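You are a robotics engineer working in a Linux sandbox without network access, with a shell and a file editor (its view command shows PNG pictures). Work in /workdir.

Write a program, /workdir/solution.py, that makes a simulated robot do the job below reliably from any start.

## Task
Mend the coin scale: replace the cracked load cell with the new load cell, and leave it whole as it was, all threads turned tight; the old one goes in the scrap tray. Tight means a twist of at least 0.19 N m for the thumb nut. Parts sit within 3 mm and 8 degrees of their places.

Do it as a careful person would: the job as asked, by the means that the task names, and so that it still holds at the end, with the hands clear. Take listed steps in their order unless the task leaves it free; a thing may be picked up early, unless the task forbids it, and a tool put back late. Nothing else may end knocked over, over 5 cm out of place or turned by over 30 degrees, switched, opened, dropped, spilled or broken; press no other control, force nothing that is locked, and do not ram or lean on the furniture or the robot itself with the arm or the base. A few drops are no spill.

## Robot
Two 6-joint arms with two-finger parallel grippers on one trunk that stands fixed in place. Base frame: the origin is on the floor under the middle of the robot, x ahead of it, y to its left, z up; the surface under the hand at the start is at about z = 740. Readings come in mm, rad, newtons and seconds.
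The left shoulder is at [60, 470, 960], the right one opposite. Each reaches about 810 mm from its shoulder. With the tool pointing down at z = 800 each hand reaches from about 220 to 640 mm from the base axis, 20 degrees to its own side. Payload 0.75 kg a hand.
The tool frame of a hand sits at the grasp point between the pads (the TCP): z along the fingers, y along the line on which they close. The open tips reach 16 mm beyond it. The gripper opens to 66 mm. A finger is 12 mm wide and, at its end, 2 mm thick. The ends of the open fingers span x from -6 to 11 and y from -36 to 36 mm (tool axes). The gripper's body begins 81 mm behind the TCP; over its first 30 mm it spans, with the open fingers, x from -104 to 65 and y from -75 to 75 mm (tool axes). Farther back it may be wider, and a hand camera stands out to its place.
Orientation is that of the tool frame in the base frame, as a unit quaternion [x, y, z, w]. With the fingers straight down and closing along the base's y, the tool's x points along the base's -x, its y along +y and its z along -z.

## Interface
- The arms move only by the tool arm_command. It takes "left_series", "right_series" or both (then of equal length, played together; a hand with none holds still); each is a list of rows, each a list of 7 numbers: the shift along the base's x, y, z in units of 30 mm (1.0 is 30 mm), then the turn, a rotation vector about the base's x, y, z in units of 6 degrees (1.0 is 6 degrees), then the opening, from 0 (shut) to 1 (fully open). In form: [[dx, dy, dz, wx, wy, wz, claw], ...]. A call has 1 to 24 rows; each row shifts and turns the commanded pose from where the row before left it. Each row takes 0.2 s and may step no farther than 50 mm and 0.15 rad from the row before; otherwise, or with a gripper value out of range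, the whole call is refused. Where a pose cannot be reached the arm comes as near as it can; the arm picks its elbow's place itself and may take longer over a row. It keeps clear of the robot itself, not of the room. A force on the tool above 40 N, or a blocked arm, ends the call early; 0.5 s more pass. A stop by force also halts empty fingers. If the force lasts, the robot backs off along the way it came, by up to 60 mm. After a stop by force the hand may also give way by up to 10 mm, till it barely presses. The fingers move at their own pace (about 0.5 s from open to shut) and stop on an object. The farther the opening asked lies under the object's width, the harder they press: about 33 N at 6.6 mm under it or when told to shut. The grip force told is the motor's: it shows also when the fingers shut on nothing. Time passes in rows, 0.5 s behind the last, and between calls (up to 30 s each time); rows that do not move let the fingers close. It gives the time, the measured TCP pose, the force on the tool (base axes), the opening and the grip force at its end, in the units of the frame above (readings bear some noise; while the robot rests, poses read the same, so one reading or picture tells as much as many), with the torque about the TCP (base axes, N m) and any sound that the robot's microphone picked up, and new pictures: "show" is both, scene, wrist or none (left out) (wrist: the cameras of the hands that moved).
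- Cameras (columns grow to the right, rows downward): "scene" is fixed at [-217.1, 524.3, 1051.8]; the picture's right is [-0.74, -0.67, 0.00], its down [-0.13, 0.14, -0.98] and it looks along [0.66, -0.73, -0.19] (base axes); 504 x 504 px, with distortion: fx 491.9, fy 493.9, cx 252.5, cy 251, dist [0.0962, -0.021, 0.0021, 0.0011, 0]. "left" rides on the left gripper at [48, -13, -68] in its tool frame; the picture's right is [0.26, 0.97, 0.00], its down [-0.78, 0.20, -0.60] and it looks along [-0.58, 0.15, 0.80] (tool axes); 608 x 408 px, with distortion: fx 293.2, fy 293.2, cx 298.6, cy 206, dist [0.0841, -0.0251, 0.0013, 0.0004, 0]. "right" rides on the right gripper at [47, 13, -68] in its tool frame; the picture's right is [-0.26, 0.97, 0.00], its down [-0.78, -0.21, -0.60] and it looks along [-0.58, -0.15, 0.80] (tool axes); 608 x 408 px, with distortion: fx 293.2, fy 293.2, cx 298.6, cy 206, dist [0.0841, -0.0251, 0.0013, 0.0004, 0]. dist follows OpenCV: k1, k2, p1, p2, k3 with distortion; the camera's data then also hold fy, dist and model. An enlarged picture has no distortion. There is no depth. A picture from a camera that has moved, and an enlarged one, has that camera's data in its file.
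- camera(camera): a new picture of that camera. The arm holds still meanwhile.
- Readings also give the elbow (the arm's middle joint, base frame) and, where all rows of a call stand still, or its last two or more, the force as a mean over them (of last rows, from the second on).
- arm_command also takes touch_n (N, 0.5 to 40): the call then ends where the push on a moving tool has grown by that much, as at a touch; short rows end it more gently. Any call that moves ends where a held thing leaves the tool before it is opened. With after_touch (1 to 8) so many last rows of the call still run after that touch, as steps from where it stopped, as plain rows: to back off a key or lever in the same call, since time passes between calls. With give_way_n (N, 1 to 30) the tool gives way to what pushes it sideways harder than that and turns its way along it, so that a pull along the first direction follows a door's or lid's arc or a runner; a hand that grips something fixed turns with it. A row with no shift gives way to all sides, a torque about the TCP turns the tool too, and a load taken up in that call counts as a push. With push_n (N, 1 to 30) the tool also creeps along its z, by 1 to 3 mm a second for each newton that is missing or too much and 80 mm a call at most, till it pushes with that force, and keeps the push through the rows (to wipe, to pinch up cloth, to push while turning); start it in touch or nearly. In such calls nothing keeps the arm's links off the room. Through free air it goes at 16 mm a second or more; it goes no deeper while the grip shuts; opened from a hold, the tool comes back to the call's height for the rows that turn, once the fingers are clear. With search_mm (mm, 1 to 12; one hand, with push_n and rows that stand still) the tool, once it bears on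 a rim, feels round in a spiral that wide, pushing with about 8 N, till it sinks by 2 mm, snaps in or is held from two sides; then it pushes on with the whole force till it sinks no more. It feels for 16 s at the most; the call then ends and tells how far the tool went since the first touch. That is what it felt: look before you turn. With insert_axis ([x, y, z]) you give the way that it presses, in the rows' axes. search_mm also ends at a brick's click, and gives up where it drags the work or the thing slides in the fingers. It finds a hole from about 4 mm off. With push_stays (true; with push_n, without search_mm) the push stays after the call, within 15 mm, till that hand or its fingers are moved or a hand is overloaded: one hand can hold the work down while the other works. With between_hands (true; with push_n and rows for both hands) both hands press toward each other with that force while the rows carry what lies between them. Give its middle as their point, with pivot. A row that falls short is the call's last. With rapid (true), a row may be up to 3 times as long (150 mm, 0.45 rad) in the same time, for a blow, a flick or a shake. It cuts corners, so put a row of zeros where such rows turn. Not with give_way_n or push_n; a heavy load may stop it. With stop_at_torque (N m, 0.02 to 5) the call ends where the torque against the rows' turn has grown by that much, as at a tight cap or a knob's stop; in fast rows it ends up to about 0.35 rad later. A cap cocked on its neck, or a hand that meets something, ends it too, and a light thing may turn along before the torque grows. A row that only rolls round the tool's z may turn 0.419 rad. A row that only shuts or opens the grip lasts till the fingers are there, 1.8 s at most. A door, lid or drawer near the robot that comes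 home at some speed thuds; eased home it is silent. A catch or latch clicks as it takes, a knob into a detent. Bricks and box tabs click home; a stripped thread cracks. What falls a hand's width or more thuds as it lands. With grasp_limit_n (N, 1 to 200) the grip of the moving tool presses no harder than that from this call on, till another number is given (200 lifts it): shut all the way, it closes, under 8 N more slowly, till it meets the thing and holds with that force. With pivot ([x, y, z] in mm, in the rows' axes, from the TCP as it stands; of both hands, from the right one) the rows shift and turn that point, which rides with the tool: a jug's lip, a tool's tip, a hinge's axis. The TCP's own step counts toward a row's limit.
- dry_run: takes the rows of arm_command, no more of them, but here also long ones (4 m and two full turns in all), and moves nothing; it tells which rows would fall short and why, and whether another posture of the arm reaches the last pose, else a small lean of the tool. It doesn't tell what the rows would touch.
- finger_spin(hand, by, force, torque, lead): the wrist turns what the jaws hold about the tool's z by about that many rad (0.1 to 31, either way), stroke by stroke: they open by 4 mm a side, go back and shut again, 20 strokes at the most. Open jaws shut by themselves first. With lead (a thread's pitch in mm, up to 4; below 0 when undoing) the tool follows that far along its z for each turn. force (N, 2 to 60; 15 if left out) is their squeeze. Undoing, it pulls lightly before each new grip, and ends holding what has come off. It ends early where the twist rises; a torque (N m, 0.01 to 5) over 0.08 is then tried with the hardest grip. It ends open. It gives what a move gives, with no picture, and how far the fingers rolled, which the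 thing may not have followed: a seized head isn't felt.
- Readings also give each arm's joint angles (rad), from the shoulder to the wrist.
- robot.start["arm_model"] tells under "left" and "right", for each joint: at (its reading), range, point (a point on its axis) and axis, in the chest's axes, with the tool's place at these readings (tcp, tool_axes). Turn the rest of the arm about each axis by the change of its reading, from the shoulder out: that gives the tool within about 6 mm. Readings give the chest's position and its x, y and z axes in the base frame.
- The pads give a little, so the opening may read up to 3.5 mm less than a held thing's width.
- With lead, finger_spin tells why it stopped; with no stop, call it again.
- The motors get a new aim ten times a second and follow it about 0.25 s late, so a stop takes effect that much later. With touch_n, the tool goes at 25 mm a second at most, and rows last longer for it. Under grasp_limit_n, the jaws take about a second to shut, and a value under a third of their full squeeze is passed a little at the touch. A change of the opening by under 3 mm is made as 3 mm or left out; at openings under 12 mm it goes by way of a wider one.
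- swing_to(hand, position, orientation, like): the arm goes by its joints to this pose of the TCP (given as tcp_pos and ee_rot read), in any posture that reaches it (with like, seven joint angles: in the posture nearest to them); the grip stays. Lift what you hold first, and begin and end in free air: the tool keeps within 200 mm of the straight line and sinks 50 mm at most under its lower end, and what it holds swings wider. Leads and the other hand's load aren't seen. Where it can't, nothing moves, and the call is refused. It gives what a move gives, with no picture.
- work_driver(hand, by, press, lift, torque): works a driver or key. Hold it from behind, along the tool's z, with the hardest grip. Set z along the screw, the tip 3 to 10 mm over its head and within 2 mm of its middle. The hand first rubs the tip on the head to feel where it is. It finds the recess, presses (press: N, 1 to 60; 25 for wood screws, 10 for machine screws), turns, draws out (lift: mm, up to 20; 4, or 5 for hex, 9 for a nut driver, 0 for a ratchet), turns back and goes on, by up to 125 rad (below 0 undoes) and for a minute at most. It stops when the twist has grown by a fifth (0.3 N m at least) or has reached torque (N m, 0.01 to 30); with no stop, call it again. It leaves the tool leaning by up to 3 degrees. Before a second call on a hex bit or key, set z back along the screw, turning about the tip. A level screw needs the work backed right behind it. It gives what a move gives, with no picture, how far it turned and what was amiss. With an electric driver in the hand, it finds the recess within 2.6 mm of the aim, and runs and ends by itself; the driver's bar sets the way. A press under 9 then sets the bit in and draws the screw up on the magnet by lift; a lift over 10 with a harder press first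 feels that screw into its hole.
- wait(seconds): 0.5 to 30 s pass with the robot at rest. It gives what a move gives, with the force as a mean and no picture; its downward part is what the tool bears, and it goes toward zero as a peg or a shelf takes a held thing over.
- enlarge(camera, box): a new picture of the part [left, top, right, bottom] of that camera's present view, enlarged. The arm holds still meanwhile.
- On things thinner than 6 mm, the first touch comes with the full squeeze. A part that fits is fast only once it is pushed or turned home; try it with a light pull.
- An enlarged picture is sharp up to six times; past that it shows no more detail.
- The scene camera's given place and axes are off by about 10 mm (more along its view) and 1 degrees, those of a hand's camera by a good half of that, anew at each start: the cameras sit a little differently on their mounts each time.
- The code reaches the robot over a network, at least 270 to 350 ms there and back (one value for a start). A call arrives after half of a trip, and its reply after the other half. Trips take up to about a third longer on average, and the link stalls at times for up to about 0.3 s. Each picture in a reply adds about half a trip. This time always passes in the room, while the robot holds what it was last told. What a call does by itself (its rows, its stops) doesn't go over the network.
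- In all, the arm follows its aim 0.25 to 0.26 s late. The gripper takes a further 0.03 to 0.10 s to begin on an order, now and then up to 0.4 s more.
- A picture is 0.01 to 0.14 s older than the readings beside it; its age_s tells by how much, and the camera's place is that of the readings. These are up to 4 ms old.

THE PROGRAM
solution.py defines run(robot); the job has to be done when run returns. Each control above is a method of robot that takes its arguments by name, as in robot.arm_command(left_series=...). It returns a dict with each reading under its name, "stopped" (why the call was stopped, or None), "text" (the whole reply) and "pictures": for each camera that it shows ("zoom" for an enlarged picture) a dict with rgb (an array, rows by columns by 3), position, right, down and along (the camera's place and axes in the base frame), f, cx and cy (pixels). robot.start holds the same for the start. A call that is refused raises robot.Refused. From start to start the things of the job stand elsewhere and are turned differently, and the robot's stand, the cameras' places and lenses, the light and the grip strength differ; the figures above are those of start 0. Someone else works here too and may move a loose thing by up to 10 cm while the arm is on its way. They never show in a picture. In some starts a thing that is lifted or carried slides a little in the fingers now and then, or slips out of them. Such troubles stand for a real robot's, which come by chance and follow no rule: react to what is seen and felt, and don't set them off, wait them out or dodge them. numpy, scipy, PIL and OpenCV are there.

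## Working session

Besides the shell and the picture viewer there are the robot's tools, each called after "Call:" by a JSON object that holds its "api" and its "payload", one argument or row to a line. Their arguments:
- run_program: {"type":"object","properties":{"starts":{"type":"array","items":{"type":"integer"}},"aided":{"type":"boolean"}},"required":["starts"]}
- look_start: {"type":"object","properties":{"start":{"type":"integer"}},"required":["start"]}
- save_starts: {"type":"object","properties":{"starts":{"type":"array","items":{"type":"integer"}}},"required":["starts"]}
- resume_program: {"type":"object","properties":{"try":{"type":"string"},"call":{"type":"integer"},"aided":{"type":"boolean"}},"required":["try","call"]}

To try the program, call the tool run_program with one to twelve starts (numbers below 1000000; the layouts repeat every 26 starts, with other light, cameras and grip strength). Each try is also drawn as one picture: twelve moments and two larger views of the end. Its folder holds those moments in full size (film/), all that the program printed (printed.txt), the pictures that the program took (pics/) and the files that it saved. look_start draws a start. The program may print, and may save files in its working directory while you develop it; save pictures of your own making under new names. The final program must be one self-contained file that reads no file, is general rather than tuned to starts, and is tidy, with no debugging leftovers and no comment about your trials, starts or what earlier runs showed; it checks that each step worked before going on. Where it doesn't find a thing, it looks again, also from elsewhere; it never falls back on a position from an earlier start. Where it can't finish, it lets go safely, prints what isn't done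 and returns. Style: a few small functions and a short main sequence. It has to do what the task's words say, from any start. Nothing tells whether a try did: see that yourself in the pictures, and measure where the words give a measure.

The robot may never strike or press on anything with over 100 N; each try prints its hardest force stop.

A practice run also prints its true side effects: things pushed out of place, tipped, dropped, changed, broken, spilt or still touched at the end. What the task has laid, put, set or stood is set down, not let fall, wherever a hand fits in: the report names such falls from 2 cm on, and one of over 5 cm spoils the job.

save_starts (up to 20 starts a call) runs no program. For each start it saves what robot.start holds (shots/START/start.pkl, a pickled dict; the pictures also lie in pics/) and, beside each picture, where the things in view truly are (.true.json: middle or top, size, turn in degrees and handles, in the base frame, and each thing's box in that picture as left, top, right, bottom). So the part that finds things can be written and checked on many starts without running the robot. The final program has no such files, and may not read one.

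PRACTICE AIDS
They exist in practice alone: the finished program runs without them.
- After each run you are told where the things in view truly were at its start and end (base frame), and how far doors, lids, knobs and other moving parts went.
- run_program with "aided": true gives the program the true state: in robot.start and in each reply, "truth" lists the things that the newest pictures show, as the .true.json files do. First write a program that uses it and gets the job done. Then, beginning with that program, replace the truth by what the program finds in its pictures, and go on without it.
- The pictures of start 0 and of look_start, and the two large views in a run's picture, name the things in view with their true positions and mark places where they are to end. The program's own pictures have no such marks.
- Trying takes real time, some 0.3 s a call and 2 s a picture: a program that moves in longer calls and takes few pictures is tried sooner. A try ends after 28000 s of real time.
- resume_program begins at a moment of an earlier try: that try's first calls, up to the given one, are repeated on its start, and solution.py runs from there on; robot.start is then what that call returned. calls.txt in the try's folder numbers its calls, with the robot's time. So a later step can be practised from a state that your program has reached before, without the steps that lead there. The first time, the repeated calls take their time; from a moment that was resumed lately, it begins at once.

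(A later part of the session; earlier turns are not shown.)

```bash
cd /workdir && grep -n -A400 'snapshot plate2' runs/019_start6/log.txt runs/019_start3/log.txt 2>/dev/null | grep -E 'SWING|stop|HEIGHT|arm_command' | cut -c1-260 | sed 's/runs.019_//' | head -60; grep -E 'arm_command' runs/019_start13/log.txt | cut -c1-330 | head
```

```text
start3/log.txt-450-[274 559s] SWING -320 step 8 down 3.0 -> yaw 159.8 off [ 1.54 -1.91 -5.35  6.45  3.98  0.  ]
start3/log.txt-452-[275 563s] SWING 320 step 24 down 0.0 -> yaw 479.3 off [ 3.85 -4.41  2.13  5.77  3.59 -0.  ]
start3/log.txt-455-[276 563s] HEIGHT 5.05 True yaw 479.3131228870861
start3/log.txt-459-[280 572s] move left 14 to [28.01 72.01 80.79] err [ 0.28 -0.15  1.28  0.13 -0.23  0.51] off [ -4. -20.   4.   4.  -4. -17.] F [-6.4  4.7  2.2] M [ 0.09 -0.16  0.05] w 24.8 {'stop_at_torque': 0.3} 
start3/log.txt-460-[280 572s] SWING -320 step 24 down 2.5 -> yaw 160.4 off [ 0.29 -0.14 -2.38  0.22  0.29 -0.  ]
start3/log.txt-462-[281 576s] SWING 320 step 24 down 0.0 -> yaw 479.8 off [ 0.64 -0.29 -1.69  0.17  0.33 -0.  ]
start3/log.txt-465-[282 576s] HEIGHT 4.04 True yaw 479.8046583865018
start3/log.txt-467-[284 582s] move left 14 to [27.91 71.96 81.93] err [ 1.05 -0.75  0.1  -0.02 -0.24  0.52] off [ -3. -25.   9.   2.  -2. -15.] F [-3.6  2.7  0.4] M [ 0.02 -0.1   0.09] w 24.8 {'stop_at_torque': 0.3} 
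start3/log.txt-468-[284 582s] SWING -320 step 24 down 1.0 -> yaw 160.4 off [ 0.96 -0.79 -1.4   0.43  0.16 -0.  ]
start3/log.txt-470-[285 587s] SWING 320 step 24 down 0.0 -> yaw 479.5 off [ 1.42 -1.45  0.99  0.37  0.24 -0.  ]
start3/log.txt-473-[286 587s] HEIGHT 3.18 True yaw 479.5273903624745
start3/log.txt-478-[291 596s] move left 14 to [28.19 71.69 81.2 ] err [ 0.11 -0.1  -0.06  0.33  0.1   0.32] off [ -3. -29.  14.   2. -14. -11.] F [-6.9  6.8  0.5] M [-0.02 -0.14  0.07] w 24.2 {'stop_at_torque': 0.3} 
start3/log.txt-479-[291 596s] SWING -320 step 24 down 1.0 -> yaw 160.2 off [ 0.3  -0.41 -1.44  1.38  1.07 -0.  ]
start3/log.txt-481-[292 600s] SWING 320 step 24 down 0.0 -> yaw 479.8 off [ 2.09 -2.13  1.54  1.02  0.69 -0.  ]
start3/log.txt-484-[293 600s] HEIGHT 2.50 True yaw 479.84839831238446
start3/log.txt-487-[296 608s] move left 14 to [28.42 71.26 82.32] err [ 0.88  0.06 -0.69  0.11  0.01  0.51] off [ -2. -29.  11.   1.  -6. -12.] F [ 0.7 -1.8  6.3] M [ 0.04 -0.06  0.1 ] w 24.2 {'stop_at_torque': 0.3} 
start3/log.txt-488-[296 608s] SWING -320 step 24 down 1.0 -> yaw 160.4 off [ 1.3  -0.68 -0.26  1.48  0.96 -0.  ]
start3/log.txt-490-[297 612s] SWING 320 step 24 down 0.0 -> yaw 479.2 off [ 0.94 -0.89  2.5   1.5   1.35 -0.  ]
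start3/log.txt-493-[298 612s] HEIGHT 1.48 True yaw 479.2409241765321
start3/log.txt-496-[302 629s] move left 41 to [28.04 71.85 80.95] err [ 1.07 -0.47 -0.    0.05 -0.16  0.33] off [ -3. -28.  12.   1.  -6.  -8.] F [ 2.5 -2.8  3.9] M [ 0.19 -0.03  0.05] w 24.8 {'stop_at_torque': 0.15} 
start3/log.txt-497-[302 629s] SWING -320 step 8 down 1.0 -> yaw 160.3 off [ 1.11 -0.62  0.07  0.24 -0.22  0.  ]
start3/log.txt-499-[303 634s] SWING 320 step 24 down 0.0 -> yaw 480.1 off [ 0.86 -1.22  2.81  0.13  0.05 -0.  ]
start3/log.txt-502-[304 634s] HEIGHT 0.22 True yaw 480.05145091398015
start3/log.txt-505-[308 650s] move left 41 to [28.36 71.28 78.78] err [ 0.    0.65 -0.41  0.47  0.36  0.48] off [ -2. -33.  20.   2. -22. -10.] F [-4.5  3.9 -0.1] M [ 0.18 -0.03  0.07] w 24.0 {'stop_at_torque': 0.15} 
start3/log.txt-506-[308 650s] SWING -320 step 8 down 1.0 -> yaw 160.5 off [ 0.36 -0.07 -1.25  0.99  0.73 -0.  ]
start3/log.txt-508-[309 654s] SWING 319 step 24 down 0.0 -> yaw 479.8 off [ 0.82 -0.54  1.71  0.9   0.7  -0.  ]
start3/log.txt-511-[310 654s] HEIGHT -0.68 True yaw 479.8046455902606
start3/log.txt-514-[314 671s] move left 41 to [28.25 71.68 78.75] err [ 0.93 -0.41 -0.04  0.04  0.21  0.59] off [ -1. -32.  20.  -3. -16.  -9.] F [-0.3  0.5  3.2] M [0.03 0.02 0.11] w 24.2 {'stop_at_torque': 0.15} 
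start3/log.txt-515-[314 671s] SWING -320 step 8 down 1.0 -> yaw 160.5 off [ 1.17 -0.72 -0.01  1.37  0.93 -0.  ]
start3/log.txt-517-[315 675s] SWING 320 step 24 down 0.0 -> yaw 480.0 off [ 0.93 -1.23  3.92  1.29  1.18 -0.  ]
start3/log.txt-520-[316 675s] HEIGHT -1.71 True yaw 479.9986601994911
start3/log.txt-523-[320 692s] arm_command {'stop_at_torque': 0.15} -> left joints allow a turn about the tool's z of: [1.92, -4.189] | stopped in row 10 (left hand): the torque grew by the amount asked; the commanded pose is now the measured one
start3/log.txt-524-[320 692s] move left 41 to [28.1  71.84 77.94] err [ 0.34  0.16 -0.08 -0.21 -0.9  93.74] off [ -0. -24.   5.  -4.  -3.  -1.] F [0.6 1.2 0.2] M [ 0.03 -0.1  -0.2 ] w 24.2 {'stop_at_torque': 0.15} stopped in row 10 (left hand): the to
start3/log.txt-525-[320 692s] SWING -320 step 8 down 1.0 -> yaw 253.8 off [ 0.43 -0.    0.17  0.51 -0.12  0.  ]
start3/log.txt-527-[321 696s] SWING 226 step 24 down 0.0 -> yaw 480.6 off [ 0.61 -1.47  8.11  0.15  0.29 -0.  ]
start3/log.txt-530-[322 696s] HEIGHT -2.51 True yaw 480.6444687534709
start3/log.txt-535-[327 708s] move left 14 to [28.37 71.83 80.37] err [ 0.21 -1.75  1.04  0.12  0.25  0.8 ] off [ -4. -36.  36.  -3. -31. -21.] F [-4.7  3.1  0.5] M [-0.15 -0.15  0.19] w 24.2 {'stop_at_torque': 0.3} 
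start3/log.txt-536-[327 708s] SWING -40 step 3 down 1.0 -> yaw 440.8 off [ 0.58 -1.92  4.53  0.9   0.96 -0.  ]
start3/log.txt-538-[328 710s] SWING 39 step 24 down 0.0 -> yaw 479.8 off [ 2.42 -2.51  8.12  0.71  0.41 -0.  ]
start3/log.txt-541-[329 710s] HEIGHT -2.53 True yaw 479.80265533192625
start3/log.txt-546-[334 717s] arm_command {'stop_at_torque': 0.15} -> left joints allow a turn about the tool's z of: [5.585, -0.349] | stopped in row 3 (left hand): the torque grew by the amount asked; the commanded pose is now the measured one
start3/log.txt-547-[334 717s] move left 41 to [28.07 72.06 78.81] err [  0.16   0.62   0.93  -0.19   0.13 -48.13] off [ -1. -38.  19.   1. -20.  -8.] F [ 2.2 -1.1  0.4] M [ 0.01  0.12 -0.33] w 24.2 {'stop_at_torque': 0.15} stopped in row 3 (left hand)
start3/log.txt-548-[334 717s] SWING -320 step 8 down 1.0 -> yaw 471.9 off [ 0.23  0.68  2.87 -0.08  0.47  0.  ]
start3/log.txt-550-[335 719s] SWING 8 step 24 down 0.0 -> yaw 481.0 off [ 0.63 -0.22  3.37 -0.28  0.27  0.  ]
start3/log.txt-553-[336 719s] HEIGHT -2.44 True yaw 481.03914178816626
start3/log.txt-556-[339 729s] arm_command {'stop_at_torque': 0.3} -> left joints allow a turn about the tool's z of: [5.236, -0.873] | stopped in row 14 (left hand): the torque grew by the amount asked; the commanded pose is now the measured one
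start3/log.txt-557-[339 729s] move left 14 to [28.17 72.15 75.6 ] err [ 0.72 -0.07  0.74 -0.07 -0.17  4.73] off [ -1. -23.  15.   2. -12. -11.] F [-2.9  2.8  1.1] M [-0.14 -0.2  -0.12] w 24.2 {'stop_at_torque': 0.3} stopped in row 14 (left hand): the 
start3/log.txt-558-[339 729s] SWING -40 step 3 down 1.0 -> yaw 444.8 off [ 0.88  0.08 -0.62 -0.25  0.48  0.  ]
start3/log.txt-562-[341 731s] HEIGHT -2.92 True yaw 444.7552536981213
[321 646s] arm_command {'rapid': True, 'stop_at_torque': 0.15} -> left joints allow a turn about the tool's z of: [4.014, -1.92] | stopped in row 14 (left hand): the torque grew by the amount asked; the commanded pose is now the measured one
[335 669s] arm_command {'stop_at_torque': 0.15} -> left joints allow a turn about the tool's z of: [5.061, -0.873] | stopped in row 7 (left hand): the torque grew by the amount asked; the commanded pose is now the measured one
[344 686s] arm_command {'stop_at_torque': 0.15} -> left joints allow a turn about the tool's z of: [5.585, -0.349] | stopped in row 3 (left hand): the torque grew by the amount asked; the commanded pose is now the measured one
[353 704s] arm_command {'stop_at_torque': 0.15} -> left joints allow a turn about the tool's z of: [5.236, -0.698] | stopped in row 6 (left hand): the torque grew by the amount asked; the commanded pose is now the measured one
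[357 710s] arm_command {'stop_at_torque': 0.3} -> left joints allow a turn about the tool's z of: [5.76, -0.349] | stopped in row 3 (left hand): the torque grew by the amount asked; the commanded pose is now the measured one
```

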